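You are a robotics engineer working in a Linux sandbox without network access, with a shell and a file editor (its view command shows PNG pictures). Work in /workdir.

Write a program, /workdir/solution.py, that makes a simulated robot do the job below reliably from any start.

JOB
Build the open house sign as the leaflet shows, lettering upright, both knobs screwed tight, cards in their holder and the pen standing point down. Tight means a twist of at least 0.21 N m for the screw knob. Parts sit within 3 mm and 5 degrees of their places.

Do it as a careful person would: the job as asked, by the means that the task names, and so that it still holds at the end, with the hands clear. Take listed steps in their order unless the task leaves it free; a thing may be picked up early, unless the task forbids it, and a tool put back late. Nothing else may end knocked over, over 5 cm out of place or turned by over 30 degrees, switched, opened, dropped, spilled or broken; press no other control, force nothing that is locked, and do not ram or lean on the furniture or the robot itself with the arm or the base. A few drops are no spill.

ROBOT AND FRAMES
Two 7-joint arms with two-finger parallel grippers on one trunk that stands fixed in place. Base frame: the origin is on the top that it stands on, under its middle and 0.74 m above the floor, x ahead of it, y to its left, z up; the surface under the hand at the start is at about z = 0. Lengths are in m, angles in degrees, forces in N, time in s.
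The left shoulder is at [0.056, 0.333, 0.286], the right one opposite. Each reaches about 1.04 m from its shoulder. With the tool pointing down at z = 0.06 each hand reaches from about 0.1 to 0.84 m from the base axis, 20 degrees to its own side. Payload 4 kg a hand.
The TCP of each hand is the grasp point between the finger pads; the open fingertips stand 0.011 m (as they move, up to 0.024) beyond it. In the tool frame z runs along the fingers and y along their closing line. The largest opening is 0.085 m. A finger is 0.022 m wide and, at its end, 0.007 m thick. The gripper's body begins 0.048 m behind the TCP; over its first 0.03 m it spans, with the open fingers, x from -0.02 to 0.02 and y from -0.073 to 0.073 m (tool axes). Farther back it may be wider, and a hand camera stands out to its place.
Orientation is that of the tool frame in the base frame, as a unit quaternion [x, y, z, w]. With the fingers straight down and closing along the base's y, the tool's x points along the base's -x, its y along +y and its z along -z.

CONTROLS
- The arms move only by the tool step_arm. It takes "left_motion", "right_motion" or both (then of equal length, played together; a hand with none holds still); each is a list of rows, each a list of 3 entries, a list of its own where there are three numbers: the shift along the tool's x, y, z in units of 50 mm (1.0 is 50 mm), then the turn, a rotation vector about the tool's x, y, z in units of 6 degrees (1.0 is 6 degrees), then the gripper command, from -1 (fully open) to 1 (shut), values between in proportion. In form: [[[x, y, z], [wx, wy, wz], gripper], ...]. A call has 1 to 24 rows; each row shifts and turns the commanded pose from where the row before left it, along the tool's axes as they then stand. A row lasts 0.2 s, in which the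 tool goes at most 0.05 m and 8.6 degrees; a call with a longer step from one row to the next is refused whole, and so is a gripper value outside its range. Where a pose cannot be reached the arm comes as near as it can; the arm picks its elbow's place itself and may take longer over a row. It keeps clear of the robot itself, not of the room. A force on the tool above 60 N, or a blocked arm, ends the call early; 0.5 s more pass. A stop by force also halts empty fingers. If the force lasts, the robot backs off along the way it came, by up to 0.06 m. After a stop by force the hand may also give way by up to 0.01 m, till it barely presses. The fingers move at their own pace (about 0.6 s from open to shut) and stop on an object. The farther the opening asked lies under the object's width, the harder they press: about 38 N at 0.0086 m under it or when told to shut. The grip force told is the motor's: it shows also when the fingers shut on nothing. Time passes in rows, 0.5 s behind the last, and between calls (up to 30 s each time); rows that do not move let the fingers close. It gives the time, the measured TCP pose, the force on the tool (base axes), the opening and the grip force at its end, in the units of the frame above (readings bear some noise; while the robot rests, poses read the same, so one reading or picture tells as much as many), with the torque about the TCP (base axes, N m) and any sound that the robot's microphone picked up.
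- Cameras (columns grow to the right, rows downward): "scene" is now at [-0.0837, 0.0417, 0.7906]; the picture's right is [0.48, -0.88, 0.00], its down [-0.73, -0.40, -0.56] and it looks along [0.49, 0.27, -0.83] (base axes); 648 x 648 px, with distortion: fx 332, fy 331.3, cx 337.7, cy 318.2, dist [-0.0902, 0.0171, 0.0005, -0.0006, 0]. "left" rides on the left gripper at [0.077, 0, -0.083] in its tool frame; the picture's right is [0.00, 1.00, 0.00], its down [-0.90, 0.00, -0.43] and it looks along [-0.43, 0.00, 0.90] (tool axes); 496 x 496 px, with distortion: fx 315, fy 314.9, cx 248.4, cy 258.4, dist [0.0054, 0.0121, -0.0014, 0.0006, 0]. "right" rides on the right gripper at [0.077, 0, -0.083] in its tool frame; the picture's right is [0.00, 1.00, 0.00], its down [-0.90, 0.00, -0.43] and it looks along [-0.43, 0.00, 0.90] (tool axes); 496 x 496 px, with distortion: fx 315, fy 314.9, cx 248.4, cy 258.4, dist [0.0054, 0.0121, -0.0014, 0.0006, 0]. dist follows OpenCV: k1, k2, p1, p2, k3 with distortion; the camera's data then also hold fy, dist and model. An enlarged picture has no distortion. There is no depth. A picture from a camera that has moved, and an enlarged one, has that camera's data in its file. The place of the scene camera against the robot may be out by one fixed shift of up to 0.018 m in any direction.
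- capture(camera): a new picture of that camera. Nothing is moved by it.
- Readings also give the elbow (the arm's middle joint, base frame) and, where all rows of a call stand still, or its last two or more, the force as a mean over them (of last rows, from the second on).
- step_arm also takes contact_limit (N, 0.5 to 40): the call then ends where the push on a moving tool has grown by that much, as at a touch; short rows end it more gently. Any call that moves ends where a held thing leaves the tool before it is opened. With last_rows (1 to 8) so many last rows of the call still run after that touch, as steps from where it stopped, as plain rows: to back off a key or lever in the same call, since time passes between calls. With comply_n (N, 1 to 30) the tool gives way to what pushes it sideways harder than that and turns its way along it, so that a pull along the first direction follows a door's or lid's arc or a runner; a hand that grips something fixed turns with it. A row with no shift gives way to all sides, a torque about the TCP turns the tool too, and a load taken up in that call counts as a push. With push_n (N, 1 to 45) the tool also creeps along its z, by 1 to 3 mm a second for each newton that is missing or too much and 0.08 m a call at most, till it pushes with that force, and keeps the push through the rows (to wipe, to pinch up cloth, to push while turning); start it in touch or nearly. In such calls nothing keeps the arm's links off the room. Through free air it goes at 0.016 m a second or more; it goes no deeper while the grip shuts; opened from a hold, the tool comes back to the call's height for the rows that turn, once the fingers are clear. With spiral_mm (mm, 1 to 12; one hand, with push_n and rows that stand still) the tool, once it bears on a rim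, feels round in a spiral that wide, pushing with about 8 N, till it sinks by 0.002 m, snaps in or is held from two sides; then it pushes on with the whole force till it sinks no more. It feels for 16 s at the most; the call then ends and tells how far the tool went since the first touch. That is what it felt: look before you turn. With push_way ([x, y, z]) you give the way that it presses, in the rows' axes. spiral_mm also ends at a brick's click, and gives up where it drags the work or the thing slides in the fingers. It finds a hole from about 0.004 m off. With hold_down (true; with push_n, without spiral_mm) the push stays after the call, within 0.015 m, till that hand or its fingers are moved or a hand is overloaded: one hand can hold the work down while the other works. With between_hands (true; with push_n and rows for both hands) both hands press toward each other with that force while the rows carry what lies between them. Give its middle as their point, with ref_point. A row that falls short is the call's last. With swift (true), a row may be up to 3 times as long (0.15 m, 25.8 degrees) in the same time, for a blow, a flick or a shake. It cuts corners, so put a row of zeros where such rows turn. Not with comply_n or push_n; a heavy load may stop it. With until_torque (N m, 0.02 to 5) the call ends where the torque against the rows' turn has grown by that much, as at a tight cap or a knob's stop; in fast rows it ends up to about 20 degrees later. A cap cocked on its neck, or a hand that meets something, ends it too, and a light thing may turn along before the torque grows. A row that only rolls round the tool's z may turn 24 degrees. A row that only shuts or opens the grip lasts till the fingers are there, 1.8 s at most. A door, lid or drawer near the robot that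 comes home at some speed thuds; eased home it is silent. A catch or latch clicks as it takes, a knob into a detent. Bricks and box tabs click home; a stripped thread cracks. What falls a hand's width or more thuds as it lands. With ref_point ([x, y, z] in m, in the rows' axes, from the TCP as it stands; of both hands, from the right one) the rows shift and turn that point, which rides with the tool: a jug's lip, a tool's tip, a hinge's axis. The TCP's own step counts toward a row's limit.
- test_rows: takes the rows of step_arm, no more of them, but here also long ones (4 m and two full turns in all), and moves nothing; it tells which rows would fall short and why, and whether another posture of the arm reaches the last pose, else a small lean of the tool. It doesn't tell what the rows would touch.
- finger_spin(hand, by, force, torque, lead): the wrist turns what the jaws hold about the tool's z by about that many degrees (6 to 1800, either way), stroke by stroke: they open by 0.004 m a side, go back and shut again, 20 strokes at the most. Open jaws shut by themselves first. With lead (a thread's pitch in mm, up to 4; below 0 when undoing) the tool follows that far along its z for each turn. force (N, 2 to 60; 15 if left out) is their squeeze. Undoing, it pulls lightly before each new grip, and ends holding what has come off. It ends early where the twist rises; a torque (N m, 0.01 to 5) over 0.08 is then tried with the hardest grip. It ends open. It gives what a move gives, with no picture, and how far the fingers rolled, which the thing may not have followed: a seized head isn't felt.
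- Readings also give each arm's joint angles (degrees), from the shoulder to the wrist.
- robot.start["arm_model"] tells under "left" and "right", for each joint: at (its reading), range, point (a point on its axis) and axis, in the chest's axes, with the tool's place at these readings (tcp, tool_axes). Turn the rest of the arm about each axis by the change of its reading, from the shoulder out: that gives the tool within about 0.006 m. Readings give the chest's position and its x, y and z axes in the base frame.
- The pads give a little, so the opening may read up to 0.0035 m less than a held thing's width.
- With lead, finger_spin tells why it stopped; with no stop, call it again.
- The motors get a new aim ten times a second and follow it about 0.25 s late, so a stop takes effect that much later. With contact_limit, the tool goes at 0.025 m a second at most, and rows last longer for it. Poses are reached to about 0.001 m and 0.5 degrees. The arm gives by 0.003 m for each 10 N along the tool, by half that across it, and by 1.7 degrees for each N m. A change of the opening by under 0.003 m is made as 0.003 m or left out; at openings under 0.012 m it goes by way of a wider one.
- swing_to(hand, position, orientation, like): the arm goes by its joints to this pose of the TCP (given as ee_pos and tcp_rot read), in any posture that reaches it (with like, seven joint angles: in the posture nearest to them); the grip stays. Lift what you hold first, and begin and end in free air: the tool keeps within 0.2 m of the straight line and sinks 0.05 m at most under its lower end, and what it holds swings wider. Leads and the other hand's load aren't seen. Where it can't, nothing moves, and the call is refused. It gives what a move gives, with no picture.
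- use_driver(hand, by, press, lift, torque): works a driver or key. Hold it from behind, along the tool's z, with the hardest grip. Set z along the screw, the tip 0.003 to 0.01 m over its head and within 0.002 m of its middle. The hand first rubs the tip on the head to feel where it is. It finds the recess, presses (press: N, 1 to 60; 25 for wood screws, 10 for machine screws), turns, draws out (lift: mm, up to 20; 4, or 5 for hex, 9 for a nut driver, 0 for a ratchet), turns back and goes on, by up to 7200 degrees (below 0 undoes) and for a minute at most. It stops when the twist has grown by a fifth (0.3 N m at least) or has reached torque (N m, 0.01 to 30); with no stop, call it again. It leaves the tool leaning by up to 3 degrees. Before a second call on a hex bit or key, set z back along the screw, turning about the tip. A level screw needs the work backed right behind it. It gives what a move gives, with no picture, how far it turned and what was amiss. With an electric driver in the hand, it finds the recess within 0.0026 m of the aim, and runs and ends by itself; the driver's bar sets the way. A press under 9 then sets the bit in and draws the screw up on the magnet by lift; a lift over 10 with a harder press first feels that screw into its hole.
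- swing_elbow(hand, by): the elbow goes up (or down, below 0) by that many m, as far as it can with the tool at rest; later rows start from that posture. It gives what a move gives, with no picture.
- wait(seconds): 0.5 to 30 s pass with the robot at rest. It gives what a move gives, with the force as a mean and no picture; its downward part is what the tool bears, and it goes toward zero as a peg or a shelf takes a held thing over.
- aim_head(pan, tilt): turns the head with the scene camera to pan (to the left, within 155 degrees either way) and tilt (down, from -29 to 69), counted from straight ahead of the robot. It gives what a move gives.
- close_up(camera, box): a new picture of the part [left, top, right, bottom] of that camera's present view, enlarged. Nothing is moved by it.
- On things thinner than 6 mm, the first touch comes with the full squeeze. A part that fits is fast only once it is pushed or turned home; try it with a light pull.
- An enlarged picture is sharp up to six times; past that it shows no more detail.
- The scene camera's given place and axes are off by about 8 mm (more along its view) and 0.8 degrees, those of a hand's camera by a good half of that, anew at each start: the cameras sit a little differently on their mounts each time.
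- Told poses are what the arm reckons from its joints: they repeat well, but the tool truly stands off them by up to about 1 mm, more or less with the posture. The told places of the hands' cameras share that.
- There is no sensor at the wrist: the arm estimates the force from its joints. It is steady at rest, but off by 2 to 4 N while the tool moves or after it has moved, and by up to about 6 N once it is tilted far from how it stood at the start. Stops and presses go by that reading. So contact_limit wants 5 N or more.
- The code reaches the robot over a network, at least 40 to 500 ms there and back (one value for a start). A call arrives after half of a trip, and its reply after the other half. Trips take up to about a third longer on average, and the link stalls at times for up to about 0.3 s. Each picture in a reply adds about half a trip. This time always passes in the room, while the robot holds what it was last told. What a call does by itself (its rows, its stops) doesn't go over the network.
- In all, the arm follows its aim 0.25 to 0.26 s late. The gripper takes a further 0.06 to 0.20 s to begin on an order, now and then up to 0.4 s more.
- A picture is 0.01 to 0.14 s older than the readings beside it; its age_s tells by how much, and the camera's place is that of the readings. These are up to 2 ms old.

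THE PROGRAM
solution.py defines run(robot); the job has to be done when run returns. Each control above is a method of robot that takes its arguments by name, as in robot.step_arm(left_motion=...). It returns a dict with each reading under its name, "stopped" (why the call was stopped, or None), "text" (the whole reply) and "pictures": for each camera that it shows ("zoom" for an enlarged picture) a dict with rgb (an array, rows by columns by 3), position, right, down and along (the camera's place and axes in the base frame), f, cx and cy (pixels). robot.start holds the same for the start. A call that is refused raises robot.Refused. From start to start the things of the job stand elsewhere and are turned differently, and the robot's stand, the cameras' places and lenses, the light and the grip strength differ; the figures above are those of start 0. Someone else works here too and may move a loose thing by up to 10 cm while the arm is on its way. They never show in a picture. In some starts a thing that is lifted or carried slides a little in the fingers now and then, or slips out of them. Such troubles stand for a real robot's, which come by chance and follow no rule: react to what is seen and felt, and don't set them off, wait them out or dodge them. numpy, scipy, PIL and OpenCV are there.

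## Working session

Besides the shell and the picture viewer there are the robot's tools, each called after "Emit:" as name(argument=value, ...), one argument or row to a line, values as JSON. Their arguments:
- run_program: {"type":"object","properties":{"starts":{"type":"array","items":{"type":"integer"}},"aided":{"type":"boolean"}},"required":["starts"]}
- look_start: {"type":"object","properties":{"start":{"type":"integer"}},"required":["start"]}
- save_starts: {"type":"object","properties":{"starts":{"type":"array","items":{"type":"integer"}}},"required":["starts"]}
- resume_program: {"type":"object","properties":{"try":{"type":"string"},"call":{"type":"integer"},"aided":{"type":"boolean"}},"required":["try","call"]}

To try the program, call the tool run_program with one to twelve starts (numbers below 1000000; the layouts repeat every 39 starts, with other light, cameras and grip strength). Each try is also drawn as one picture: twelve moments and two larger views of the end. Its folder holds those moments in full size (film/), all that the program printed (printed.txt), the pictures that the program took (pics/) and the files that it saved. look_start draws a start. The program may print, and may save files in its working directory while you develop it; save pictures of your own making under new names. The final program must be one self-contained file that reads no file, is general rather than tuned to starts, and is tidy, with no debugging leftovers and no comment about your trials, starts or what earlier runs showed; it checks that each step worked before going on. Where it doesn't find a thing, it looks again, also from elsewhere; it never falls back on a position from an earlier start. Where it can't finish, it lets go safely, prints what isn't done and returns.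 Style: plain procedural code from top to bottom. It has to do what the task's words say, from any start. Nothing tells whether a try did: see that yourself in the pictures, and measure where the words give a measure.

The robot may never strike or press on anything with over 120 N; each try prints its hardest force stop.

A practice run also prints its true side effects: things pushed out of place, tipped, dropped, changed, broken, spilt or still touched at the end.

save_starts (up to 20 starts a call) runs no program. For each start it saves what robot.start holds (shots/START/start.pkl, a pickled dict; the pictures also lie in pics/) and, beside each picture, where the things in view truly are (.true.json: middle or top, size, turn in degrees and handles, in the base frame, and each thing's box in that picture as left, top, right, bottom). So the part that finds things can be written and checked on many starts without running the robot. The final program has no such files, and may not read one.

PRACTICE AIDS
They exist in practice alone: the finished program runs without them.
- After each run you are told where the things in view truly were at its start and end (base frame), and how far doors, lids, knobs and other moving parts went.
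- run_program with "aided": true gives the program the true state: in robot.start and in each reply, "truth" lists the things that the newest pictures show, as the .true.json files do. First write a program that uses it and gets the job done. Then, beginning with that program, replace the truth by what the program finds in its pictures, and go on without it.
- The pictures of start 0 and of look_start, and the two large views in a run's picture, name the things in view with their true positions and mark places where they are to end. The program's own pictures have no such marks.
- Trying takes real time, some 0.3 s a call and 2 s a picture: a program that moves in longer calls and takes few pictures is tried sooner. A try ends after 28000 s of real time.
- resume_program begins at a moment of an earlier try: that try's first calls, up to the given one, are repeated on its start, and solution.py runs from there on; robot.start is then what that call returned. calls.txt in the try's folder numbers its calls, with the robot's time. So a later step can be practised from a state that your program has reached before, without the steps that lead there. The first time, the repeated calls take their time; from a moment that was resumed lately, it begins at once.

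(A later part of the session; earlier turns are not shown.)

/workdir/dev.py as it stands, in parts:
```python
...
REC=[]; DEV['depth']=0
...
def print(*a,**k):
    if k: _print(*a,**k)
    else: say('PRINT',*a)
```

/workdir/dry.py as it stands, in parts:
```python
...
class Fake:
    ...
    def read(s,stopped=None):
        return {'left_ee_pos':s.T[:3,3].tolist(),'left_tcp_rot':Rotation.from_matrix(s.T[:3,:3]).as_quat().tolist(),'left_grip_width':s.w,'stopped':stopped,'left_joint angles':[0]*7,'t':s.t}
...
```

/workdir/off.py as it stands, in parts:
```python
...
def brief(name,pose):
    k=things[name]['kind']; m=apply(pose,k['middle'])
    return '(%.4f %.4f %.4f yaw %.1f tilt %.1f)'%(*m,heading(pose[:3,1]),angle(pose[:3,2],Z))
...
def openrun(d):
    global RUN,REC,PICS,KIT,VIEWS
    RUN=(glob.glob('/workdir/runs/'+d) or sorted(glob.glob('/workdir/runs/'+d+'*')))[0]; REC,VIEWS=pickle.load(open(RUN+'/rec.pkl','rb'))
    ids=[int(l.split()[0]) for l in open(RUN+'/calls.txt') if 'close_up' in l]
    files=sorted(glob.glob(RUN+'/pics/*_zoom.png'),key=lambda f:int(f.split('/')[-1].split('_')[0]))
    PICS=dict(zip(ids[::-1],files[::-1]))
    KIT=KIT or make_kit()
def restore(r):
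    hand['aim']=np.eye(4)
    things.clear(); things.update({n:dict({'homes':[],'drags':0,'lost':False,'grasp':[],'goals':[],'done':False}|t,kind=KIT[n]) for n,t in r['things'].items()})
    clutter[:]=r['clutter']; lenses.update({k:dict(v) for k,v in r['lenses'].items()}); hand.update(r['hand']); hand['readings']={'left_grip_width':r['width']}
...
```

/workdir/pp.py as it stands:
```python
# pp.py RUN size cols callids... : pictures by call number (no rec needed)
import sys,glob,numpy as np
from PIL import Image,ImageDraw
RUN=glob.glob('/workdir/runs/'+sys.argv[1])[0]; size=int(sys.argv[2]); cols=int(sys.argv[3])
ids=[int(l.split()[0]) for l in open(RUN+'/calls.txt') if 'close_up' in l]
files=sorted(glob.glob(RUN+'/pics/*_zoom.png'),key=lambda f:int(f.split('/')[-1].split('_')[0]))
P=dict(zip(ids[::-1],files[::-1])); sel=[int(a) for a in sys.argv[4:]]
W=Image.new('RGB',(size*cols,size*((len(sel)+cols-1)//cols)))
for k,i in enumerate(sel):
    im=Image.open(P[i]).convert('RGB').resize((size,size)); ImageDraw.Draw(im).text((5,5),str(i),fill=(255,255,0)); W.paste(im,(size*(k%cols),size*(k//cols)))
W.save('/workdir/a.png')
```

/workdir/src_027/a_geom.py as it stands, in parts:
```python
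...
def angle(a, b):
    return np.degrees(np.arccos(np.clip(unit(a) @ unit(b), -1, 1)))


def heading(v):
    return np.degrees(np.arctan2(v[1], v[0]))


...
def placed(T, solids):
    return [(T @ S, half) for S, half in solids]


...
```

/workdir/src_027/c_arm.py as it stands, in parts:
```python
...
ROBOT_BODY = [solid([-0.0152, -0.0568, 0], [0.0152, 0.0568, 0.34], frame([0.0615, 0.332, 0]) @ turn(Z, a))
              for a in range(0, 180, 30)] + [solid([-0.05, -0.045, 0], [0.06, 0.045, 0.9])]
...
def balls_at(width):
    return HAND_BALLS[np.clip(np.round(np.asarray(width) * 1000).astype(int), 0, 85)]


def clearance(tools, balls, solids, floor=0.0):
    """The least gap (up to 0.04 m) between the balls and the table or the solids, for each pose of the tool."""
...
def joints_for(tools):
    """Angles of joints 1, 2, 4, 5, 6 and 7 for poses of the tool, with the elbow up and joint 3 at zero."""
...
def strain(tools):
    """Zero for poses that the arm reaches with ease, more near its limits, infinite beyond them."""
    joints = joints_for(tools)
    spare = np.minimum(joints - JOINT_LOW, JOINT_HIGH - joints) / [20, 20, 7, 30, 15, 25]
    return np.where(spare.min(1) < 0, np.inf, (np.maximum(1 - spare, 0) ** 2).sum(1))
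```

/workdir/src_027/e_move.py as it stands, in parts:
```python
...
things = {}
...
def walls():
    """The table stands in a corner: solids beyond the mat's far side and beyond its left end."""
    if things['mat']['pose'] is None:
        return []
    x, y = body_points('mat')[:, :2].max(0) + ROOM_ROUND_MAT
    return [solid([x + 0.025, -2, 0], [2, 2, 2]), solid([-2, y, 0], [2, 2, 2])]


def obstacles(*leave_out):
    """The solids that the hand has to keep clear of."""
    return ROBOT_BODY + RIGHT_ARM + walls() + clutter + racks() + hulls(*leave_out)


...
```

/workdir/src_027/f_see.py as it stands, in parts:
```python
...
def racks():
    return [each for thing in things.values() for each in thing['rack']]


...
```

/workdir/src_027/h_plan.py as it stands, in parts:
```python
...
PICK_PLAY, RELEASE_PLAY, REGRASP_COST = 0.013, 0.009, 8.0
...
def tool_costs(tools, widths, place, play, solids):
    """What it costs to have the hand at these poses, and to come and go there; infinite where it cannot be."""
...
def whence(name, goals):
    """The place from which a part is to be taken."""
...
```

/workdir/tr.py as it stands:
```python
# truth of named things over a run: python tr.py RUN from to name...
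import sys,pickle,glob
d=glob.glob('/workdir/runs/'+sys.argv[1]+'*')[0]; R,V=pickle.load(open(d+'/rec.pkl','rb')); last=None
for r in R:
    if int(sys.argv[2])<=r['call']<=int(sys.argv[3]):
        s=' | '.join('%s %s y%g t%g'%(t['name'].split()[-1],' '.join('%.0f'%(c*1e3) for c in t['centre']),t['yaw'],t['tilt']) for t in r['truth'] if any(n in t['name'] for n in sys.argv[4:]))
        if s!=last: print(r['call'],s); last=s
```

```bash
cd /workdir && cat src/e_move.py src/c_arm.py
```

```text
# ---------------------------------------------------------------- moving the left arm

# robot, readings, aim (the commanded pose), opening, load (a part's name and its pose in the tool's frame),
# way out (the poses that lead from a tight place into free air)
hand = {}
# by name: kind, pose (None while unknown), the solids of its rack, and how far the work on it has come
things = {}
# solids for whatever else stands on the table
clutter = []


class Trouble(Exception):
    """A step did not work."""


class NoGrip(Trouble):
    """A part lies where the fingers cannot get at it."""


class NotFound(Trouble):
    """A part was looked for everywhere and not seen."""


def tool_pose(side='left'):
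    readings = hand['readings']
    return frame(readings[side + '_ee_pos'], Rotation.from_quat(readings[side + '_tcp_rot']).as_matrix())


def grip_width():
    return hand['readings']['left_grip_width']


def rows_along(start, path, grip, pace=0.04):
    rows = []
    for goal in path:
        shift, spin = goal[:3, 3] - start[:3, 3], offset(inv(start) @ goal)[3:]
        count = int(max(1, np.ceil(norm(shift) / pace), np.ceil(norm(spin) / 7.5)))
        for i in range(count):
            axes = (start @ nudge(np.r_[0, 0, 0, spin * i / count]))[:3, :3]
            rows.append([(axes.T @ shift / count / 0.05).tolist(), (spin / count / 6).tolist(), grip])
        start = goal
    return rows


def grip_command():
    return float(np.clip(1 - 2 * hand['opening'] / WIDEST, -1, 1))


def follow(path, pace=0.04, **options):
    """Takes the tool through the poses. Gives why it was stopped, or None."""
    rows = rows_along(hand['aim'], path, grip_command(), pace)
    for i in range(0, len(rows), 24):
        hand['readings'] = hand['robot'].step_arm(left_motion=rows[i:i + 24], **options)
        stopped = hand['readings']['stopped']
        if stopped:
            settle()
            hand['aim'] = tool_pose()
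            return stopped
    hand['aim'] = path[-1]
    return None


def move(path, **options):
    """Like follow, where the whole way has to be free."""
    stopped = follow(path, **options)
    if stopped:
        raise Trouble('the arm was stopped: ' + stopped)
    miss = offset(inv(path[-1]) @ tool_pose())
    if norm(miss[:3]) > 0.006 or norm(miss[3:]) > 2:
        raise Trouble('the arm fell short of its aim')


def settle():
    hand['readings'] = hand['robot'].wait(seconds=0.5)


def set_opening(width):
    """Opens or shuts the fingers, and gives the opening that they reach."""
    hand['opening'] = min(width, WIDEST)
    follow([hand['aim']])
    return grip_width()


def walls():
    """The table stands in a corner: solids beyond the mat's far side and beyond its left end."""
    if things['mat']['pose'] is None:
        return []
    x, y = body_points('mat')[:, :2].max(0) + ROOM_ROUND_MAT
    return [solid([x + 0.025, -2, 0], [2, 2, 2]), solid([-2, y, 0], [2, 2, 2])]


def obstacles(*leave_out):
    """The solids that the hand has to keep clear of."""
    return ROBOT_BODY + RIGHT_ARM + walls() + clutter + racks() + hulls(*leave_out)


def carried_balls():
    balls = balls_at(grip_width())
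    if not hand['load']:
        return balls
    name, within = hand['load']
    points = apply(within, things[name]['kind']['skin'])
    return np.vstack([balls, np.c_[points, np.full(len(points), 0.001)]])


def raised(T, z):
    return shifted(T, Z * max(z - T[2, 3], 0))


def lifted(T, z):
    """The pose raised toward a height, as far as the wrist can keep the tool's attitude."""
    poses = np.array([raised(T, height) for height in steps(T[2, 3], max(z, T[2, 3]), 0.01)])
    joints = joints_for(poses)
    easy = (joints[:, 4] < 114) & (joints[:, 2] > 8) & (joints[:, 2] < 145) & (np.abs(joints[:, 3]) < 120)
    return poses[max(np.argmin(np.r_[easy, False]) - 1, 0)]


def route(goal):
    """The lowest clear way to a pose: straight up, across by the joints, in an arch if need be, straight down."""
    start, balls = hand['aim'], carried_balls()
    solids = obstacles(hand['load'] and hand['load'][0])
    best, best_gap = None, 0.003
    for arch, crest in [(0, 0.5), *grid([12, 24, 36], [0.5, 0.15, 0.85])]:
        for z in steps(min(start[2, 3], goal[2, 3], 0.55), 0.56, 0.015):
            ends = np.array([lifted(start, z), lifted(goal, z)])
            joints = joints_for(ends)
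            length = max(np.abs(joints[1] - joints[0]).max() / 2, 100 * norm(ends[1, :3, 3] - ends[0, :3, 3]))
            joints = np.linspace(*joints, 2 + int(length + 2 * arch))
            joints[:, 1] -= np.interp(np.linspace(0, 1, len(joints)), [0, crest, 1], [0, arch, 0])
            across = tools_for(joints)
            gap = clearance(across, balls, solids).min()
            if gap > best_gap + 0.0002 * arch and np.allclose(across[[0, -1]], ends, atol=1e-4):
                best, best_gap = [ends[0], *across[3:-2:3], ends[1]], gap
            if best_gap > 0.02:
                return best
        if best is not None and best_gap > 0.02 - 0.0006 * arch:
            break
    if best is None:
        raise Trouble('there is no clear way for the arm')
    return best


def square_elbow():
    """Brings the elbow back over the arm's line, which keeps the wrist's joints where they were planned."""
    j1, j2, j4, j5, j6, j7 = joints_for(hand['aim'][None])[0].tolist()
    room = clearance(hand['aim'][None], carried_balls(), obstacles(hand['load'] and hand['load'][0]))[0]
    if abs(hand['readings']['left_joint angles'][2]) > 20 and room > 0.02:
        try:
            hand['readings'] = hand['robot'].swing_to(
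                hand='left', position=hand['aim'][:3, 3].tolist(), like=[j1, j2, 0, j4, j5, j6, j7],
                orientation=Rotation.from_matrix(hand['aim'][:3, :3]).as_quat().tolist())
        except hand['robot'].Refused:
            pass


def travel(goal):
    path = route(goal)
    if path[0][2, 3] > hand['aim'][2, 3] + 0.002:
        move(path[:1])
    move(path[1:])
    square_elbow()
    if goal[2, 3] < hand['aim'][2, 3] - 0.0001:
        move([goal], pace=0.03)


def park_right_arm():
    """Lifts the right hand, then swings it off to its own side."""
    start, shoulder = tool_pose('right'), SHOULDER * [1, -1, 1]
    swings = np.linspace(0, -25 - heading(start[:3, 3] - shoulder), 9)
    rows = rows_along(start, [about(shoulder, turn(Z, swing)) @ raised(start, 0.42) for swing in swings], -1)
    for i in range(0, len(rows), 24):
        hand['readings'] = hand['robot'].step_arm(right_motion=rows[i:i + 24])

# ---------------------------------------------------------------- the arm's shape and reach

SHOULDER = np.array([0.06, 0.33, 0.286])
UPPER_ARM, FOREARM, HAND, SIDESTEP = 0.4208, 0.3143, 0.3095, 0.0246
JOINT_LOW = np.array([-150, -60, 10, -105, 8, -165])
JOINT_HIGH = np.array([100, 100, 144.5, 105, 112, 165])
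DOWN = turn(Y, 180)
MOUNT = frame([0.077, 0, -0.0827]) @ turn(Z, 90) @ turn(X, -25.5)
WIDEST = 0.0853
# the left arm's foot with the room that the robot keeps round it, and the head's mast
ROBOT_BODY = [solid([-0.0152, -0.0568, 0], [0.0152, 0.0568, 0.34], frame([0.0615, 0.332, 0]) @ turn(Z, a))
              for a in range(0, 180, 30)] + [solid([-0.05, -0.045, 0], [0.06, 0.045, 0.9])]
RIGHT_ARM = [solid([0, -0.6, 0], [0.22, -0.27, 0.8]), solid([0, -0.6, 0.38], [0.6, -0.42, 0.8])]


def fingertip(width):
    """How far the fingers end beyond the TCP."""
    return np.sqrt(0.0575 ** 2 - (width / 2 - 0.0057) ** 2) - 0.033


def chain(a, b, count, xs, radius):
    """Balls along a finger's link from a to b (both given as y, z)."""
    return [(x, y, z, radius) for y, z in np.linspace(a, b, count) for x in xs]


def hand_balls(width):
    """The gripper, its camera and the wrist as balls (x, y, z, radius) in the tool's frame."""
    w, tip = width / 2, fingertip(width)
    crank = 0.8 * (1 - width / WIDEST)
    knuckle = (0.0306 + 0.0317 * np.cos(crank - 0.12), -0.0835 + 0.0317 * np.sin(crank - 0.12))
    joint = (w + 0.0257, tip - 0.052)
    finger = (chain((w, tip), (w + 0.0065, tip), 2, (-0.011, 0, 0.011), 0)
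              + chain((w + 0.0033, tip - 0.007), (w + 0.0033, tip - 0.034), 4, (-0.0077, 0.0077), 0.0033)
              + chain((w + 0.008, tip - 0.011), (w + 0.008, tip - 0.035), 3, (-0.003, 0.003), 0.005)
              + chain((w + 0.016, tip - 0.044), joint, 2, (0,), 0.008)
              + chain(joint, knuckle, 5, (0,), 0.0075)
              + chain((0.046, -0.08), (0.046, -0.08), 1, (0,), 0.012)
              + chain((w + 0.0085, tip - 0.0445), (0.0132, -0.0775), 3, (-0.0135, 0.0135), 0.006))
    side = finger + [(-0.015, 0.022, -0.08, 0.016), (0.015, 0.022, -0.08, 0.016), (0.058, 0.025, -0.175, 0.025)]
    middle = ([(0, 0, -0.1, 0.038), (0.083, 0, -0.097, 0.021), (0.055, 0, -0.112, 0.014),
               (-0.04, 0, -0.105, 0.02), (-0.04, 0, -0.128, 0.02)]
              + [(0, 0, z, 0.046) for z in (-0.135, -0.17, -0.21, -0.25)] + [(0, 0, -HAND, 0.06)])
    return np.vstack([side, np.array(side) * [1, -1, 1, 1], middle])


HAND_BALLS = np.array([hand_balls(mm / 1000) for mm in range(86)], np.float32)


def balls_at(width):
    return HAND_BALLS[np.clip(np.round(np.asarray(width) * 1000).astype(int), 0, 85)]


def clearance(tools, balls, solids, floor=0.0):
    """The least gap (up to 0.04 m) between the balls and the table or the solids, for each pose of the tool."""
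    tools = tools.astype(np.float32)
    centres = balls[..., :3].astype(np.float32) @ tools[:, :3, :3].transpose(0, 2, 1) + tools[:, None, :3, 3]
    radii = np.broadcast_to(balls[..., 3], centres.shape[:2])
    least = np.minimum((centres[..., 2] - radii).min(1) - floor, 0.04)
    lo, hi = centres.min(0) - radii[0, :, None] - 0.04, centres.max(0) + radii[0, :, None] + 0.04
    for S, half in solids:
        span = np.abs(S[:3, :3]) @ half
        near = ((lo < S[:3, 3] + span) & (hi > S[:3, 3] - span)).all(1)
        if near.any():
            q = np.abs((centres[:, near] - np.float32(S[:3, 3])) @ np.float32(S[:3, :3])) - np.float32(half)
            outside = np.maximum(q, 0)
            gaps = np.sqrt(np.einsum('nki,nki->nk', outside, outside)) - radii[:, near]
            least = np.minimum(least, np.where(gaps > 0, gaps, -1).min(1))
    return least


def turns(axis, degrees):
    return Rotation.from_rotvec(np.radians(degrees)[:, None] * axis).as_matrix()


def joints_for(tools):
    """Angles of joints 1, 2, 4, 5, 6 and 7 for poses of the tool, with the elbow up and joint 3 at zero."""
    x, y, h = (tools[:, :3, 3] - HAND * tools[:, :3, 2] - SHOULDER).T
    r = np.sqrt(np.maximum(x * x + y * y - SIDESTEP ** 2, 1e-6))
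    d = np.hypot(r, h)
    lift = np.arccos(np.clip((UPPER_ARM ** 2 + d * d - FOREARM ** 2) / (2 * UPPER_ARM * d), -1, 1))
    bend = np.arccos(np.clip((d * d - UPPER_ARM ** 2 - FOREARM ** 2) / (2 * UPPER_ARM * FOREARM), -1, 1))
    j1, j2, j4 = np.degrees([np.arctan2(SIDESTEP, r) - np.arctan2(y, x), np.arctan2(r, h) - lift, bend])
    W = turns(Y, -j2 - j4) @ turns(Z, j1) @ tools[:, :3, :3]
    j5, j6, j7 = np.degrees([np.arctan2(W[:, 1, 2], W[:, 0, 2]), np.arccos(np.clip(W[:, 2, 2], -1, 1)),
                             np.arctan2(-W[:, 2, 1], W[:, 2, 0])])
    return np.c_[j1, j2, j4, j5, j6, j7]


def tools_for(joints):
    j1, j2, j4, j5, j6, j7 = joints.T
    plane = turns(Z, -j1)
    upper, fore = plane @ turns(Y, j2), plane @ turns(Y, j2 + j4)
    tools = np.tile(np.eye(4), (len(joints), 1, 1))
    tools[:, :3, :3] = fore @ turns(Z, j5) @ turns(Y, j6) @ turns(Z, j7 + 180)
    tools[:, :3, 3] = (SHOULDER + SIDESTEP * plane[:, :, 1] + UPPER_ARM * upper[:, :, 2] + FOREARM * fore[:, :, 2]
                       + HAND * tools[:, :3, 2])
    return tools


def strain(tools):
    """Zero for poses that the arm reaches with ease, more near its limits, infinite beyond them."""
    joints = joints_for(tools)
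    spare = np.minimum(joints - JOINT_LOW, JOINT_HIGH - joints) / [20, 20, 7, 30, 15, 25]
    return np.where(spare.min(1) < 0, np.inf, (np.maximum(1 - spare, 0) ** 2).sum(1))
```

```bash
cd /workdir && cat off.py | head -60; cat dry.py
```

```text
# offline helpers: exec(open('off.py').read())
import glob
for f in sorted(glob.glob('/workdir/src/[a-z]_*.py')): exec(compile(open(f).read(),f,'exec'))
import pickle,json,sys,time
from PIL import Image
np.set_printoptions(precision=3,suppress=True,linewidth=200)
hand.update(load=None)
def loadpic(path):
    p=json.load(open(path[:-4]+'.json')); p['rgb']=np.array(Image.open(path).convert('RGB')); return p
def rgb_of(view): return (view['image']*5)**2-10
def overlay(view,items,scale=1,step=4):
    rgb=rgb_of(view)
    im=np.clip(rgb*(220/np.percentile(rgb,99))*(0.6+0.4*view['open'][...,None]),0,255).astype(np.uint8)
    im=cv2.resize(im,None,fx=scale,fy=scale,interpolation=cv2.INTER_CUBIC)
    for model,M,screens in items:
        pts,_=edge_points(view,model,M,screens,step)
        for u,v in (project(view,apply(M,pts))+0.5)*scale-0.5: cv2.circle(im,(int(u*16),int(v*16)),10,(0,255,255),-1,cv2.LINE_AA,4)
    return im
def show_all(view,scale=1,step=4):
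    return overlay(view,[(t['kind'],into_camera(view)@t['pose'],screens(view,n)) for n,t in things.items() if t['pose'] is not None],scale,step)
def tile(ims,cols,out,size=None):
    if size: ims=[cv2.resize(m,(size,size),interpolation=cv2.INTER_AREA) for m in ims]
    h,w=ims[0].shape[:2]; W=np.zeros((h*((len(ims)+cols-1)//cols),w*cols,3),np.uint8)
    for i,m in enumerate(ims): W[h*(i//cols):h*(i//cols+1),w*(i%cols):w*(i%cols+1)]=m
    Image.fromarray(W).save(out)
def brief(name,pose):
    k=things[name]['kind']; m=apply(pose,k['middle'])
    return '(%.4f %.4f %.4f yaw %.1f tilt %.1f)'%(*m,heading(pose[:3,1]),angle(pose[:3,2],Z))
KIT=None
def openrun(d):
    global RUN,REC,PICS,KIT,VIEWS
    RUN=(glob.glob('/workdir/runs/'+d) or sorted(glob.glob('/workdir/runs/'+d+'*')))[0]; REC,VIEWS=pickle.load(open(RUN+'/rec.pkl','rb'))
    ids=[int(l.split()[0]) for l in open(RUN+'/calls.txt') if 'close_up' in l]
    files=sorted(glob.glob(RUN+'/pics/*_zoom.png'),key=lambda f:int(f.split('/')[-1].split('_')[0]))
    PICS=dict(zip(ids[::-1],files[::-1]))
    KIT=KIT or make_kit()
def restore(r):
    hand['aim']=np.eye(4)
    things.clear(); things.update({n:dict({'homes':[],'drags':0,'lost':False,'grasp':[],'goals':[],'done':False}|t,kind=KIT[n]) for n,t in r['things'].items()})
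    clutter[:]=r['clutter']; lenses.update({k:dict(v) for k,v in r['lenses'].items()}); hand.update(r['hand']); hand['readings']={'left_grip_width':r['width']}
def view_at(i):
    cam,blind,lens=VIEWS[i]; keep=lenses.get(cam); lenses[cam]=lens
    v=make_view(loadpic(PICS[i]),cam,blind); v['id']=i; lenses[cam]=keep or lens; return v
def fits(i): return [r for r in REC if r['what']=='fit' and i in r['views']]
def shot(i,k=-1,others=False):
    r=fits(i)[k]; restore(r); v=view_at(i); things[r['name']]['pose']=r['result']['pose']
    names=[n for n in things if things[n]['pose'] is not None] if others else [r['name'],*r['hosts']]
    im=overlay(v,[(things[n]['kind'],into_camera(v)@things[n]['pose'],screens(v,n)) for n in names],1,6)
    cv2.putText(im,'%d %.2f'%(i,r['result']['share']),(5,30),0,1,(255,255,0),2); return im
# dry run of planning and moving with perfect sight: python dry.py seed layouts...
exec(open('/workdir/off.py').read())
import traceback
KIT=make_kit(); W={}; LOG=[]; V='-v' in sys.argv
def truth(s):
    th={}
    for c in ['scene','left','right']:
        for t in json.load(open(f'/workdir/shots/{s}/pics/000_{c}.true.json'))['things']: th[(t['name'],tuple(t['centre']))]=t
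    return lambda n:[t for k,t in sorted(th.items()) if k[0]==n]
def centred(name,R,c): return frame(np.array(c)-R[:3,:3]@KIT[name]['middle'],R[:3,:3])
def world(s,rng):
    g=truth(s); B=np.array(g('guest pen')[0]['centre'])*[1,1,0]+[-.13,.235,0]
    w={'mat':frame(B+[.06,0,0]),'base':frame(B+[0,0,.034]),'rail':frame(B+[.135,0,.02]),'first post':frame(B+[.16,.21,.026]),'second post':frame(B+[.16,.3,.026])@turn(Z,180),
       'red panel':frame(B+[.095,.255,.008]),'green strip':frame(B+[.03,.255,.008]),'blue strip':frame(B+[-.035,.255,.008]),'pen':frame(B+[.13,-.235,.008])}
    L=(g('sign leaflet') or [dict(centre=B+[.32,0,.133],yaw=-90)])[0]
    w['leaflet']=centred('leaflet',turn(Z,L['yaw']+90)@turn(Y,31),np.array(L['centre'])-[0.018,0,0])
    for n,t in zip(('first knob','second knob'),g('screw knob')*2): w[n]=centred(n,turn(Z,rng.uniform(0,360))@turn(X,t['tilt']),t['centre'])
    for n in ('first knob','second knob'):
        if not g('sign leaflet') and w[n][0,3]>B[0]+.19:
            c=apply(w[n],KIT[n]['middle']); t=angle(w[n][:3,2],Z); w[n]=centred(n,turn(Z,rng.uniform(-50,50)+180*rng.integers(2))@turn(X,t),c)
            w['leaflet']=about(w['leaflet'][:3,3],turn(Z,rng.uniform(-6,6)))@w['leaflet']
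            d=apply(inv(w['leaflet'])@w[n],np.vstack(KIT[n]['lumps']))[:,0].max()+.001
            w['leaflet']=shifted(w['leaflet'],X*d/w['leaflet'][0,0])
    for n,tn in (('holder','card holder'),('cards','business card pack')):
        t=g(tn)[0]; w[n]=centred(n,turn(Z,t['yaw']+90)@turn(Y,t['tilt']),t['centre'])
    cl=[solid([-.004,-.004,0],[.004,.004,.021],frame(B+[x,-.18,0])) for x in(-.03,.045)]+[solid([-.018,-.056,0],[.018,.056,.021],frame(B+[.045,-.285,0])),solid([-.06,-.075,0],[.06,.075,.15],frame(B+[.17,-.6,0]))]
    return w,cl
class Fake:
    class Refused(Exception): pass
    def __init__(s,T): s.T=T; s.w=WIDEST; s.held=None; s.t=0; s.spins=0; s.start=s.read(); s.bad=set()
    def read(s,stopped=None):
        return {'left_ee_pos':s.T[:3,3].tolist(),'left_tcp_rot':Rotation.from_matrix(s.T[:3,:3]).as_quat().tolist(),'left_grip_width':s.w,'stopped':stopped,'left_joint angles':[0]*7,'t':s.t}
    def step_arm(s,left_motion,**o):
        path=[]
        for d,r,g in left_motion:
            assert norm(np.array(d))<=1.001 and (norm(np.array(r))*6<=8.6)
            s.T=s.T@nudge(np.r_[np.array(d)*.05,np.array(r)*6]); path.append(s.T); s.t+=0.2 if 'contact_limit' not in o else max(.2,norm(np.array(d))*2)
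            want=(1-g)/2*WIDEST
            if g==1 and not s.held and not DEV.get('gripping'):
                s.w=0
                if 'push_n' in o: W[DEV['name']]=shifted(W[DEV['name']],s.T[:3,:3]@np.array(d)*.05)
            elif g==1 and not s.held: s.held=(DEV['name'],things[DEV['name']]['gripped']); s.w=things[s.held[0]]['width']; DEV['picks']+=1
            if g<1: s.held=None; s.w=want
            if s.held: W[s.held[0]]=s.T@s.held[1]
        s.t+=.5; path=np.array(path); j=joints_for(path)
        lim=np.array([[-360,-128,-147,-360,-119,-174],[360,128,147,360,119,174]])
        if ((j<lim[0])|(j>lim[1])).any() or not np.allclose(tools_for(j),path,atol=2e-3): s.bad.add('JOINTS %s %s'%(DEV['name'],j[np.argmax(((j<lim[0])|(j>lim[1])).any(1))].round()))
        if 'contact_limit' in o and s.held and DEV['seat'] is not None: path=path[(path@s.held[1])[:,2,3]>DEV['seat']]
        for lab,sol in [('robot',ROBOT_BODY),('walls',walls()),('racks',racks()),('clutter',DEV['cl'])]+[(n,placed(W[n],KIT[n]['hull'])) for n in W if n!=DEV['name']]:
            if len(path) and clearance(path,balls_at(s.w),sol).min()<0: s.bad.add('HIT %s on %s %s w%.3f in %s'%(DEV['name'],lab,path[np.argmin(clearance(path,balls_at(s.w),sol))][:3,3].round(3),s.w,'/'.join(f.name+str(f.lineno) for f in traceback.extract_stack()[-4:-2])))
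        if 'contact_limit' in o and s.held and DEV['seat'] is not None:
            dz=DEV['seat']-W[s.held[0]][2,3]
            if dz>0: s.T=shifted(s.T,dz*Z); W[s.held[0]]=s.T@s.held[1]; return s.read('contact')
        return s.read()
    def wait(s,seconds): s.t+=seconds; return s.read()
    def finger_spin(s,**a):
        dz=W[DEV['name']][2,3]-.191; s.T=shifted(s.T,-dz*Z); W[DEV['name']][2,3]=.191; s.held=None; return dict(s.read('torque asked'),**{'fingers rolled':100})
DEV={}
def inspect(name,earlier=()): things[name].update(pose=W[name].copy(),sure=True); note_rack(name); return True
confirm=inspect
def measure_load(hosts=()):
    things[hand['load'][0]]['pose']=W[hand['load'][0]].copy(); return np.eye(4)
def look(*a): return None
def find_sign_again(): pass
def park_right_arm(): pass
def survey():
    for n in things: things[n]['pose']=W[n].copy(); note_rack(n)
    clutter[:]=DEV['cl']
    for n in LOOSE: locate(n)
_lower,_bring,_plan,_release=lower_into,bring,plan_move,release
def lower_into(place,seat,feel):
    DEV['seat']=place['pose'][2,3]+(.0082+.0018*(norm(feel)>.003))*place['axial']; r=_lower(place,seat,feel); DEV['seat']=None; return r
def release():
    name=hand['load'][0]; _release()
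    for g in things[name]['goals']:
        if not g['cost'] and g['hosts'] and not g['axial'] and norm(g['pose'][:3,3]-W[name][:3,3])<.005:
            W[name]=min((g['pose']@t for t in KIT[name]['twins']),key=lambda p:np.abs(p-W[name]).sum())
_drag,_touch=drag_clear,lower_by_touch
def drag_clear(name,goals):
    DEV['drag']=True
    try: _drag(name,goals); LOG.append('drag '+name); W[name]=things[name]['pose'].copy()
    finally: DEV['drag']=False
def rest_flat(name,pose):
    p=max((about(apply(pose,KIT[name]['middle']),turn(unit(np.cross(u,Z)),angle(u,Z)))@pose for u in [pose[:3,k]*sg for k in range(3) for sg in(1,-1)] if angle(u,Z)<46),key=lambda p:0,default=pose) if 'knob' not in name else pose
    pts=apply(p,KIT[name]['edges'][:,:3]); return shifted(p,Z*(floor_at(pts[:,:2]).max()-pts[:,2].min()))
def lower_by_touch():
    if DEV.get('drag'): follow([shifted(hand['aim'],-0.05*Z)])
    else: _touch()
_so=set_opening
def set_opening(w):
    DEV['gripping']=True; r=_so(w); DEV['gripping']=False; return r
def bring(name,*a): DEV['name']=name; _bring(name,*a)
def plan_move(name,goals,onward):
    first=not onward['grasp']; r=_plan(name,goals,onward)
    if first:
        DEV['costs'].append('%s:%.0f'%(''.join(w[0] for w in name.split()) if ' ' in name else name[:3],r['cost']))
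        if V: _print(name,'cost %.1f'%r['cost'],r['tool'][:3,3],'lean %.0f cam %.0f'%(angle(r['tool'][:3,2],-Z),heading(r['tool'][:3,0])),r['place']['pose'][:3,3],'t%.0f'%angle(r['place']['pose'][:3,2],Z))
    return r
_print=print
def print(*a): LOG.append(' '.join(map(str,a)))
def dry(s,seed,change=None):
    rng=np.random.default_rng([s,seed]); w,cl=world(s,rng); W.clear(); W.update(w); LOG.clear(); things.clear(); clutter.clear()
    DEV.update(drag=False,cl=cl,picks=0,name='',seat=None,costs=[])
    if change: change(rng)
    st=pickle.load(open('/workdir/shots/%d/start.pkl'%s,'rb')); robot=Fake(frame(st['left_ee_pos'],Rotation.from_quat(st['left_tcp_rot']).as_matrix())); t=time.time()
    try: run(robot)
    except Exception: traceback.print_exc()
    ok=all(things[n]['done'] for n in ORDER)
    _print(s,'OK' if ok else 'FAIL','picks',DEV['picks'],'t %.0f cpu %.0f'%(robot.t,time.time()-t),' '.join(c for c in DEV['costs'] if float(c.split(':')[1])>12),sorted(robot.bad)[:3] or '',sorted(set(LOG)) or '',flush=True)
_mk=make_kit
def make_kit(): return KIT
if __name__=='__main__':
    args=[int(a) for a in sys.argv[1:] if a!='-v']
    for s in args[1:] or range(39): dry(s,args[0])
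```

```bash
cd /workdir && cat > why2.py <<'EOF'
# why2.py RUN call : why no grip in a recorded plan
exec(open('/workdir/off.py').read())
openrun(sys.argv[1]); r=[r for r in REC if r['what']=='plan' and r['call']==int(sys.argv[2])][0]; restore(r); name=r['name']
for n in things: things[n]['homes']=[dict(h,go=shifted) for h in things[n]['homes']]
goals=[dict(g,go=shifted) for g in r['goals']]
k=things[name]['kind']; place=whence(name,goals); play=PICK_PLAY
tools=(place['pose']@np.array(k['twins'])[:,None]@k['grasps']); wd=np.broadcast_to(k['widths'],tools.shape[:2])
fair=(tools[...,2,2]<-.45)&(abs(tools[...,2,1])<.8); t=tools[fair]; wd=wd[fair]; ok=strain(t)<np.inf
print(brief(name,things[name]['pose']),'fair',len(t),'reach',ok.sum()); t=t[ok]; wd=wd[ok]
print(' floor',(clearance(t,balls_at(wd+play),[])>.001).sum())
for lab,sol in [('robot',ROBOT_BODY),('walls',walls()),('clutter',clutter),('racks',racks())]+[(n,placed(things[n]['pose'],things[n]['kind']['hull'])) for n in things if n!=name]:
    c=(clearance(t,balls_at(wd+play),sol)>.001).sum()
    if c<(clearance(t,balls_at(wd+play),[])>.001).sum(): print('  ',lab,c)
print(' all',(clearance(t,balls_at(wd+play),obstacles(name))>.001).sum(),'with way',(tool_costs(t,wd,place,play,obstacles(name))<np.inf).sum())
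for S,h in clutter: print('clutter',S[:3,3],h)
EOF
python why2.py 027_start90 105; python why2.py 027_start120 95;  python why2.py 027_start120 169; python why2.py 027_start131 157
```

```text
(0.4213 0.6566 0.0180 yaw 45.4 tilt 90.0) fair 120 reach 96
 floor 56
   racks 0
   mat 44
   red panel 0
   rail 52
   second post 11
 all 0 with way 0
clutter [ 0.076 -0.309  0.075] [0.013 0.022 0.075]
clutter [0.267 0.16  0.011] [0.003 0.004 0.011]
clutter [ 0.297 -0.241  0.005] [0.081 0.025 0.005]
clutter [0.34  0.056 0.011] [0.056 0.018 0.011]
clutter [ 0.365 -0.242  0.005] [0.026 0.08  0.005]
clutter [0.342 0.16  0.011] [0.004 0.002 0.011]
clutter [0.383 0.495 0.011] [0.003 0.007 0.011]
clutter [ 0.472 -0.26   0.075] [0.062 0.078 0.075]
(0.4180 0.7386 0.0168 yaw -179.6 tilt 98.4) fair 96 reach 32
 floor 8
   walls 6
 all 6 with way 0
clutter [0.265 0.159 0.011] [0.005 0.005 0.011]
clutter [ 0.295 -0.241  0.005] [0.081 0.025 0.005]
clutter [0.339 0.054 0.011] [0.056 0.017 0.011]
clutter [0.341 0.16  0.011] [0.004 0.005 0.011]
clutter [ 0.342 -0.258  0.075] [0.064 0.004 0.075]
clutter [ 0.377 -0.24   0.005] [0.014 0.081 0.005]
clutter [ 0.456 -0.252  0.075] [0.05  0.06  0.075]
clutter [ 0.521 -0.309  0.075] [0.013 0.025 0.075]
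(0.4647 0.7579 0.0152 yaw -91.5 tilt 93.0) fair 120 reach 21
 floor 14
   walls 10
 all 10 with way 9
clutter [0.265 0.159 0.011] [0.005 0.005 0.011]
clutter [ 0.295 -0.241  0.005] [0.081 0.025 0.005]
clutter [0.339 0.054 0.011] [0.056 0.017 0.011]
clutter [0.341 0.16  0.011] [0.004 0.005 0.011]
clutter [ 0.342 -0.258  0.075] [0.064 0.004 0.075]
clutter [ 0.377 -0.24   0.005] [0.014 0.081 0.005]
clutter [ 0.456 -0.252  0.075] [0.05  0.06  0.075]
clutter [ 0.521 -0.309  0.075] [0.013 0.025 0.075]
(0.3606 0.6624 0.0110 yaw 92.1 tilt 90.0) fair 288 reach 219
 floor 113
   racks 4
   mat 106
   base 103
   red panel 0
   first post 110
   second post 86
 all 0 with way 0
clutter [0.265 0.26  0.011] [0.004 0.003 0.011]
clutter [ 0.295 -0.141  0.005] [0.081 0.026 0.005]
clutter [0.34  0.154 0.011] [0.054 0.018 0.011]
clutter [ 0.443 -0.143  0.075] [0.105 0.079 0.075]
clutter [0.341 0.26  0.011] [0.004 0.003 0.011]
```

```bash
cd /workdir && cat >> why2.py <<'EOF'
if len(sys.argv)>3:
    tools=(place['pose']@k['grasps']); 
    for T,w,g in zip(tools,k['widths'],k['grasps']):
        if T[2,2]<-.9 and abs(T[2,1])<.5: print(g[:3,3],T[:3,3],'lean %.0f cam %.0f'%(angle(T[:3,2],-Z),heading(T[:3,0])),joints_for(T[None])[0].round(),strain(T[None]),clearance(T[None],balls_at(w+play),[]),clearance(T[None],balls_at(w+play),obstacles(name)))
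EOF
python why2.py 027_start120 95 v | grep -v clutter
```

```text
(0.4180 0.7386 0.0168 yaw -179.6 tilt 98.4) fair 96 reach 32
 floor 8
   walls 6
 all 6 with way 0
[0.   0.   0.13] [0.415 0.794 0.009] lean 22 cam -87 [-46.  71.  42.   8.  87. 132.] [0.] [-0.023] [-0.023]
[0.   0.   0.13] [0.415 0.794 0.009] lean 22 cam 93 [-46.  71.  42.   8.  87. -48.] [0.] [-0.023] [-0.023]
[0.    0.    0.115] [0.416 0.779 0.011] lean 22 cam -87 [-45.  69.  46.   7.  85. 131.] [0.] [-0.02] [-0.02]
[0.    0.    0.115] [0.416 0.779 0.011] lean 22 cam 93 [-45.  69.  46.   7.  85. -49.] [0.] [-0.02] [-0.02]
[0.  0.  0.1] [0.416 0.764 0.013] lean 22 cam -87 [-44.  68.  50.   7.  83. 130.] [0.] [-0.018] [-0.018]
[0.  0.  0.1] [0.416 0.764 0.013] lean 22 cam 93 [-44.  68.  50.   7.  83. -50.] [0.] [-0.018] [-0.018]
[0.    0.    0.085] [0.417 0.749 0.015] lean 22 cam -87 [-43.  66.  54.   7.  81. 129.] [0.] [-0.016] [-0.016]
[0.    0.    0.085] [0.417 0.749 0.015] lean 22 cam 93 [-43.  66.  54.   7.  81. -51.] [0.] [-0.016] [-0.016]
[-0.018  0.     0.13 ] [0.421 0.797 0.025] lean 22 cam -87 [-46.  71.  39.   8.  91. 133.] [0.] [-0.006] [-0.006]
[-0.024  0.     0.13 ] [0.423 0.798 0.03 ] lean 22 cam -87 [-46.  71.  38.   8.  92. 133.] [0.] [-0.001] [-0.001]
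[-0.018  0.     0.13 ] [0.421 0.797 0.025] lean 22 cam 93 [-46.  71.  39.   8.  91. -47.] [0.] [-0.006] [-0.006]
[-0.024  0.     0.13 ] [0.423 0.798 0.03 ] lean 22 cam 93 [-46.  71.  38.   8.  92. -47.] [0.] [-0.001] [-0.001]
[-0.018  0.     0.115] [0.422 0.782 0.027] lean 22 cam -87 [-45.  69.  43.   7.  88. 132.] [0.] [-0.004] [-0.004]
[-0.024  0.     0.115] [0.423 0.783 0.033] lean 22 cam -87 [-45.  69.  42.   7.  89. 132.] [0.] [0.001] [0.001]
[-0.018  0.     0.115] [0.422 0.782 0.027] lean 22 cam 93 [-45.  69.  43.   7.  88. -48.] [0.] [-0.004] [-0.004]
[-0.024  0.     0.115] [0.423 0.783 0.033] lean 22 cam 93 [-45.  69.  42.   7.  89. -48.] [0.] [0.001] [0.001]
[-0.018  0.     0.1  ] [0.423 0.767 0.03 ] lean 22 cam -87 [-44.  67.  47.   7.  86. 130.] [0.] [-0.002] [-0.002]
[-0.024  0.     0.1  ] [0.424 0.768 0.035] lean 22 cam -87 [-44.  67.  47.   7.  87. 130.] [0.] [0.004] [0.004]
[-0.018  0.     0.1  ] [0.423 0.767 0.03 ] lean 22 cam 93 [-44.  67.  47.   7.  86. -50.] [0.] [-0.002] [-0.002]
[-0.024  0.     0.1  ] [0.424 0.768 0.035] lean 22 cam 93 [-44.  67.  47.   7.  87. -50.] [0.] [0.004] [0.004]
[-0.018  0.     0.085] [0.423 0.752 0.032] lean 22 cam -87 [-43.  65.  51.   7.  84. 129.] [0.] [0.001] [0.001]
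[-0.024  0.     0.085] [0.425 0.753 0.037] lean 22 cam -87 [-43.  65.  50.   7.  85. 129.] [0.] [0.006] [0.006]
[-0.018  0.     0.085] [0.423 0.752 0.032] lean 22 cam 93 [-43.  65.  51.   7.  84. -51.] [0.] [0.001] [0.001]
[-0.024  0.     0.085] [0.425 0.753 0.037] lean 22 cam 93 [-43.  65.  50.   7.  85. -51.] [0.] [0.006] [0.006]
```

```bash
cd /workdir && ./lg 027_start128 84 290 | grep -E "plan|grip|TROUBLE|PLACE|in place|lowered|bring|TEST" | cut -c1-160 | head -50; python tr.py 027_start128 80 290 post | head -30
```

```text
 84 175.5 TEST DROP first post [0.4462, 0.464, 0.2192] 0.0
 85 179.8 TROUBLE in move : the arm was stopped: dropped for a test
 95 190.0 NOT IN PLACE first post [-150.6 17.7 -16. -66. 71.4 66. ]
 95 190.0 plan first post cost 9.8 tool (0.472 0.369 0.035 lean 45 cam 86) grasp [-16.6 0. 101.6] w20 to [0.329, 0.488, 0.034] t0 0.0s
100 211.9 plan first post cost 5.2 tool (0.473 0.369 0.035 lean 45 cam 86) grasp [-16.6 0. 101.6] w20 to [0.329, 0.488, 0.034] t0 0.0s
104 217.6 grip 0.000 -> 0.0200 27.4
117 237.2 lowered short 0.6 feel [0. 0. 0.] off [0.09 0.1 ] (0.346 0.489 0.137 lean 45 cam 0) F [2.0, 0.6, 0.4]
118 238.2 grip 0.029 -> 0.0292 0.1
122 241.7 in place first post [-0.3 -0.8 0.1 -0.1 0.2 0.2]
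122 241.7 === bring second post
143 279.3 plan second post cost 0.8 tool (0.454 0.690 0.156 lean 0 cam -180) grasp [ 0. 0. 130.] w20 to [0.33, 0.292, 0.034] t0 0.0s
148 300.2 plan second post cost -4.0 tool (0.454 0.690 0.156 lean 0 cam -180) grasp [ 0. 0. 130.] w20 to [0.33, 0.292, 0.034] t0 0.0s
152 306.2 grip 0.000 -> 0.0200 28.1
156 308.3 TEST DROP second post [0.4726, 0.5831, 0.2196] 0.0
157 313.6 TROUBLE in move : the arm was stopped: dropped for a test
217 458.2 NOT IN PLACE second post [ 188.8 282.3 -24. -4.5 125.2 -125.2]
217 458.2 plan second post cost 7.1 tool (0.525 0.478 0.030 lean 30 cam 94) grasp [ 0. -20.4 96.8] w20 to [0.33, 0.292, 0.034] t0 0.0s
222 484.7 plan second post cost 2.5 tool (0.526 0.478 0.030 lean 30 cam 94) grasp [ 0. -20.4 96.8] w20 to [0.33, 0.292, 0.034] t0 0.0s
226 490.4 grip 0.000 -> 0.0200 27.9
239 514.5 lowered short 0.6 feel [0. 0. 0.] off [0.17 0.47] (0.331 0.272 0.131 lean 60 cam -90) F [-1.2, 2.6, 1.5]
240 515.6 grip 0.029 -> 0.0292 0.1
244 519.0 in place second post [ 0.5 -0.4 -0.2 -0.1 -0.1 0.5]
244 519.0 === bring green strip
254 535.9 plan green strip cost 5.6 tool (0.324 0.639 0.050 lean 9 cam 90) grasp [ 0. -6. 42.] w6 to [0.329, 0.39, 0.034] t0 0.1s
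258 544.0 plan green strip cost 1.6 tool (0.323 0.639 0.050 lean 9 cam 90) grasp [ 0. -6. 42.] w6 to [0.329, 0.39, 0.034] t0 0.1s
262 549.6 grip 0.000 -> 0.0060 26.0
275 567.6 lowered short 167.0 feel [0. 0. 0.] off [-0.08 -2.98] (0.329 0.383 0.208 lean 8 cam 90) F [0.2, 1.0, 4.5]
279 573.9 TROUBLE in put : the green strip has slid too far in the fingers
95 post 455 690 101 y-90 t0 | post 475 396 18 y-5 t90
113 post 455 690 101 y-90 t0 | post 330 488 140 y-90 t0
122 post 455 690 101 y-90 t0 | post 330 488 109 y-90 t0
168 post 525 500 10 y-176 t90 | post 330 488 109 y-90 t0
235 post 329 292 141 y0 t0 | post 330 488 109 y-90 t0
244 post 330 292 109 y0 t0 | post 330 488 109 y-90 t0
275 post 330 290 109 y0 t1 | post 330 488 109 y-90 t0
279 post 330 292 109 y0 t0 | post 330 488 109 y-90 t0
```

```bash
cd /workdir && ./lg 027_start128 157 246 | grep -E " fit |spot" | cut -c1-160; cat t11.py; grep close_up runs/027_start128/calls.txt | awk '$1>205 && $1<246 {printf "%s ",$1}'
```

```text
168 327.6 fit second post pic 164 n 16 sh 0.28 p 0.77 (0.5311 0.5184 0.0127 y100.6 t90.2) err[ 6.1 18.4 2.7] T[y-176 t90] 
172 347.4 fit second post pic 171 n 1 sh 0.21 p 0.75 (0.4260 0.4231 0.0180 y70.6 t90.0) err[-99. -76.9 8. ] T[y-176 t90] 
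172 347.4 spot second post (0.4041 0.3756 0.0180 y-107.4 t90.0) err[ 74.1 -112.4 -91. ] T[y-90 t0] 0.8s
180 359.3 fit second post pic 175 n 17 sh 0.24 p 0.73 (0.3987 0.3665 0.0310 y-106.7 t97.7) err[ 68.7 -121.5 -78. ] T[y-90 t0] 
190 394.2 spot second post (0.3970 0.3517 0.0180 y70.5 t90.0) err[ 67. -136.3 -91. ] T[y-90 t0] 2.4s
198 408.7 fit second post pic 194 n 17 sh 0.23 p 0.76 (0.3997 0.3695 0.0316 y73.2 t82.5) err[ 69.7 -118.5 -77.4] T[y-90 t0] 
210 447.0 spot second post (0.5249 0.4846 0.0100 y-86.5 t90.0) err[ -0.1 -15.4 0. ] T[y-176 t90] 2.7s
217 458.2 fit second post pic 213 n 17 sh 0.70 p 0.59 (0.5234 0.4998 0.0100 y-85.8 t90.0) err[-1.6 -0.2 0. ] T[y-176 t90] 
222 484.7 fit second post pic 222 n 1 sh 0.83 p 0.92 (0.5239 0.5001 0.0100 y-85.8 t90.0) err[-1.1 0.1 0. ] T[y-176 t90] 
235 507.9 fit second post pic 234 n 1 sh 0.57 p 0.75 (0.3295 0.2907 0.1447 y89.9 t0.2) err[ 0.5 -1.3 3.7] T[y0 t0] amiss 0.14
244 519.0 fit second post pic 243 n 1 sh 0.73 p 0.80 (0.3299 0.2918 0.1088 y90.6 t0.1) err[-0.1 -0.2 -0.2] T[y0 t0] 
__name__='x'; exec(open('/workdir/bs.py').read())
ims=[]
for a in sys.argv[1:]:
    d,*ids=a.split(':'); openrun(d)
    for i in map(int,ids):
        r=max(fits(i),key=lambda r:r['result']['score']); name=r['name']; restore(r); v=view_at(i); pose=r['result']['pose']
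        im=overlay(v,[],2)
        for T in ALL_ROUND[::6]:
            for pts in things[name]['kind']['groove']:
                uv,seen=on_faces(name,pose@T,v,pts,0.3)
                for (u,w) in (uv[seen]+.5)*2: cv2.circle(im,(int(u),int(w)),2,(255,0,0),-1)
        ims.append(im)
tile(ims,4,'a.png',500)
209 210 213 216 217 222 234 235 243 244 
```

```bash
cd /workdir && python pp.py 027_start128 500 4 164 167 213 216 222 234 243 244 && echo ok
```

```text
ok
```

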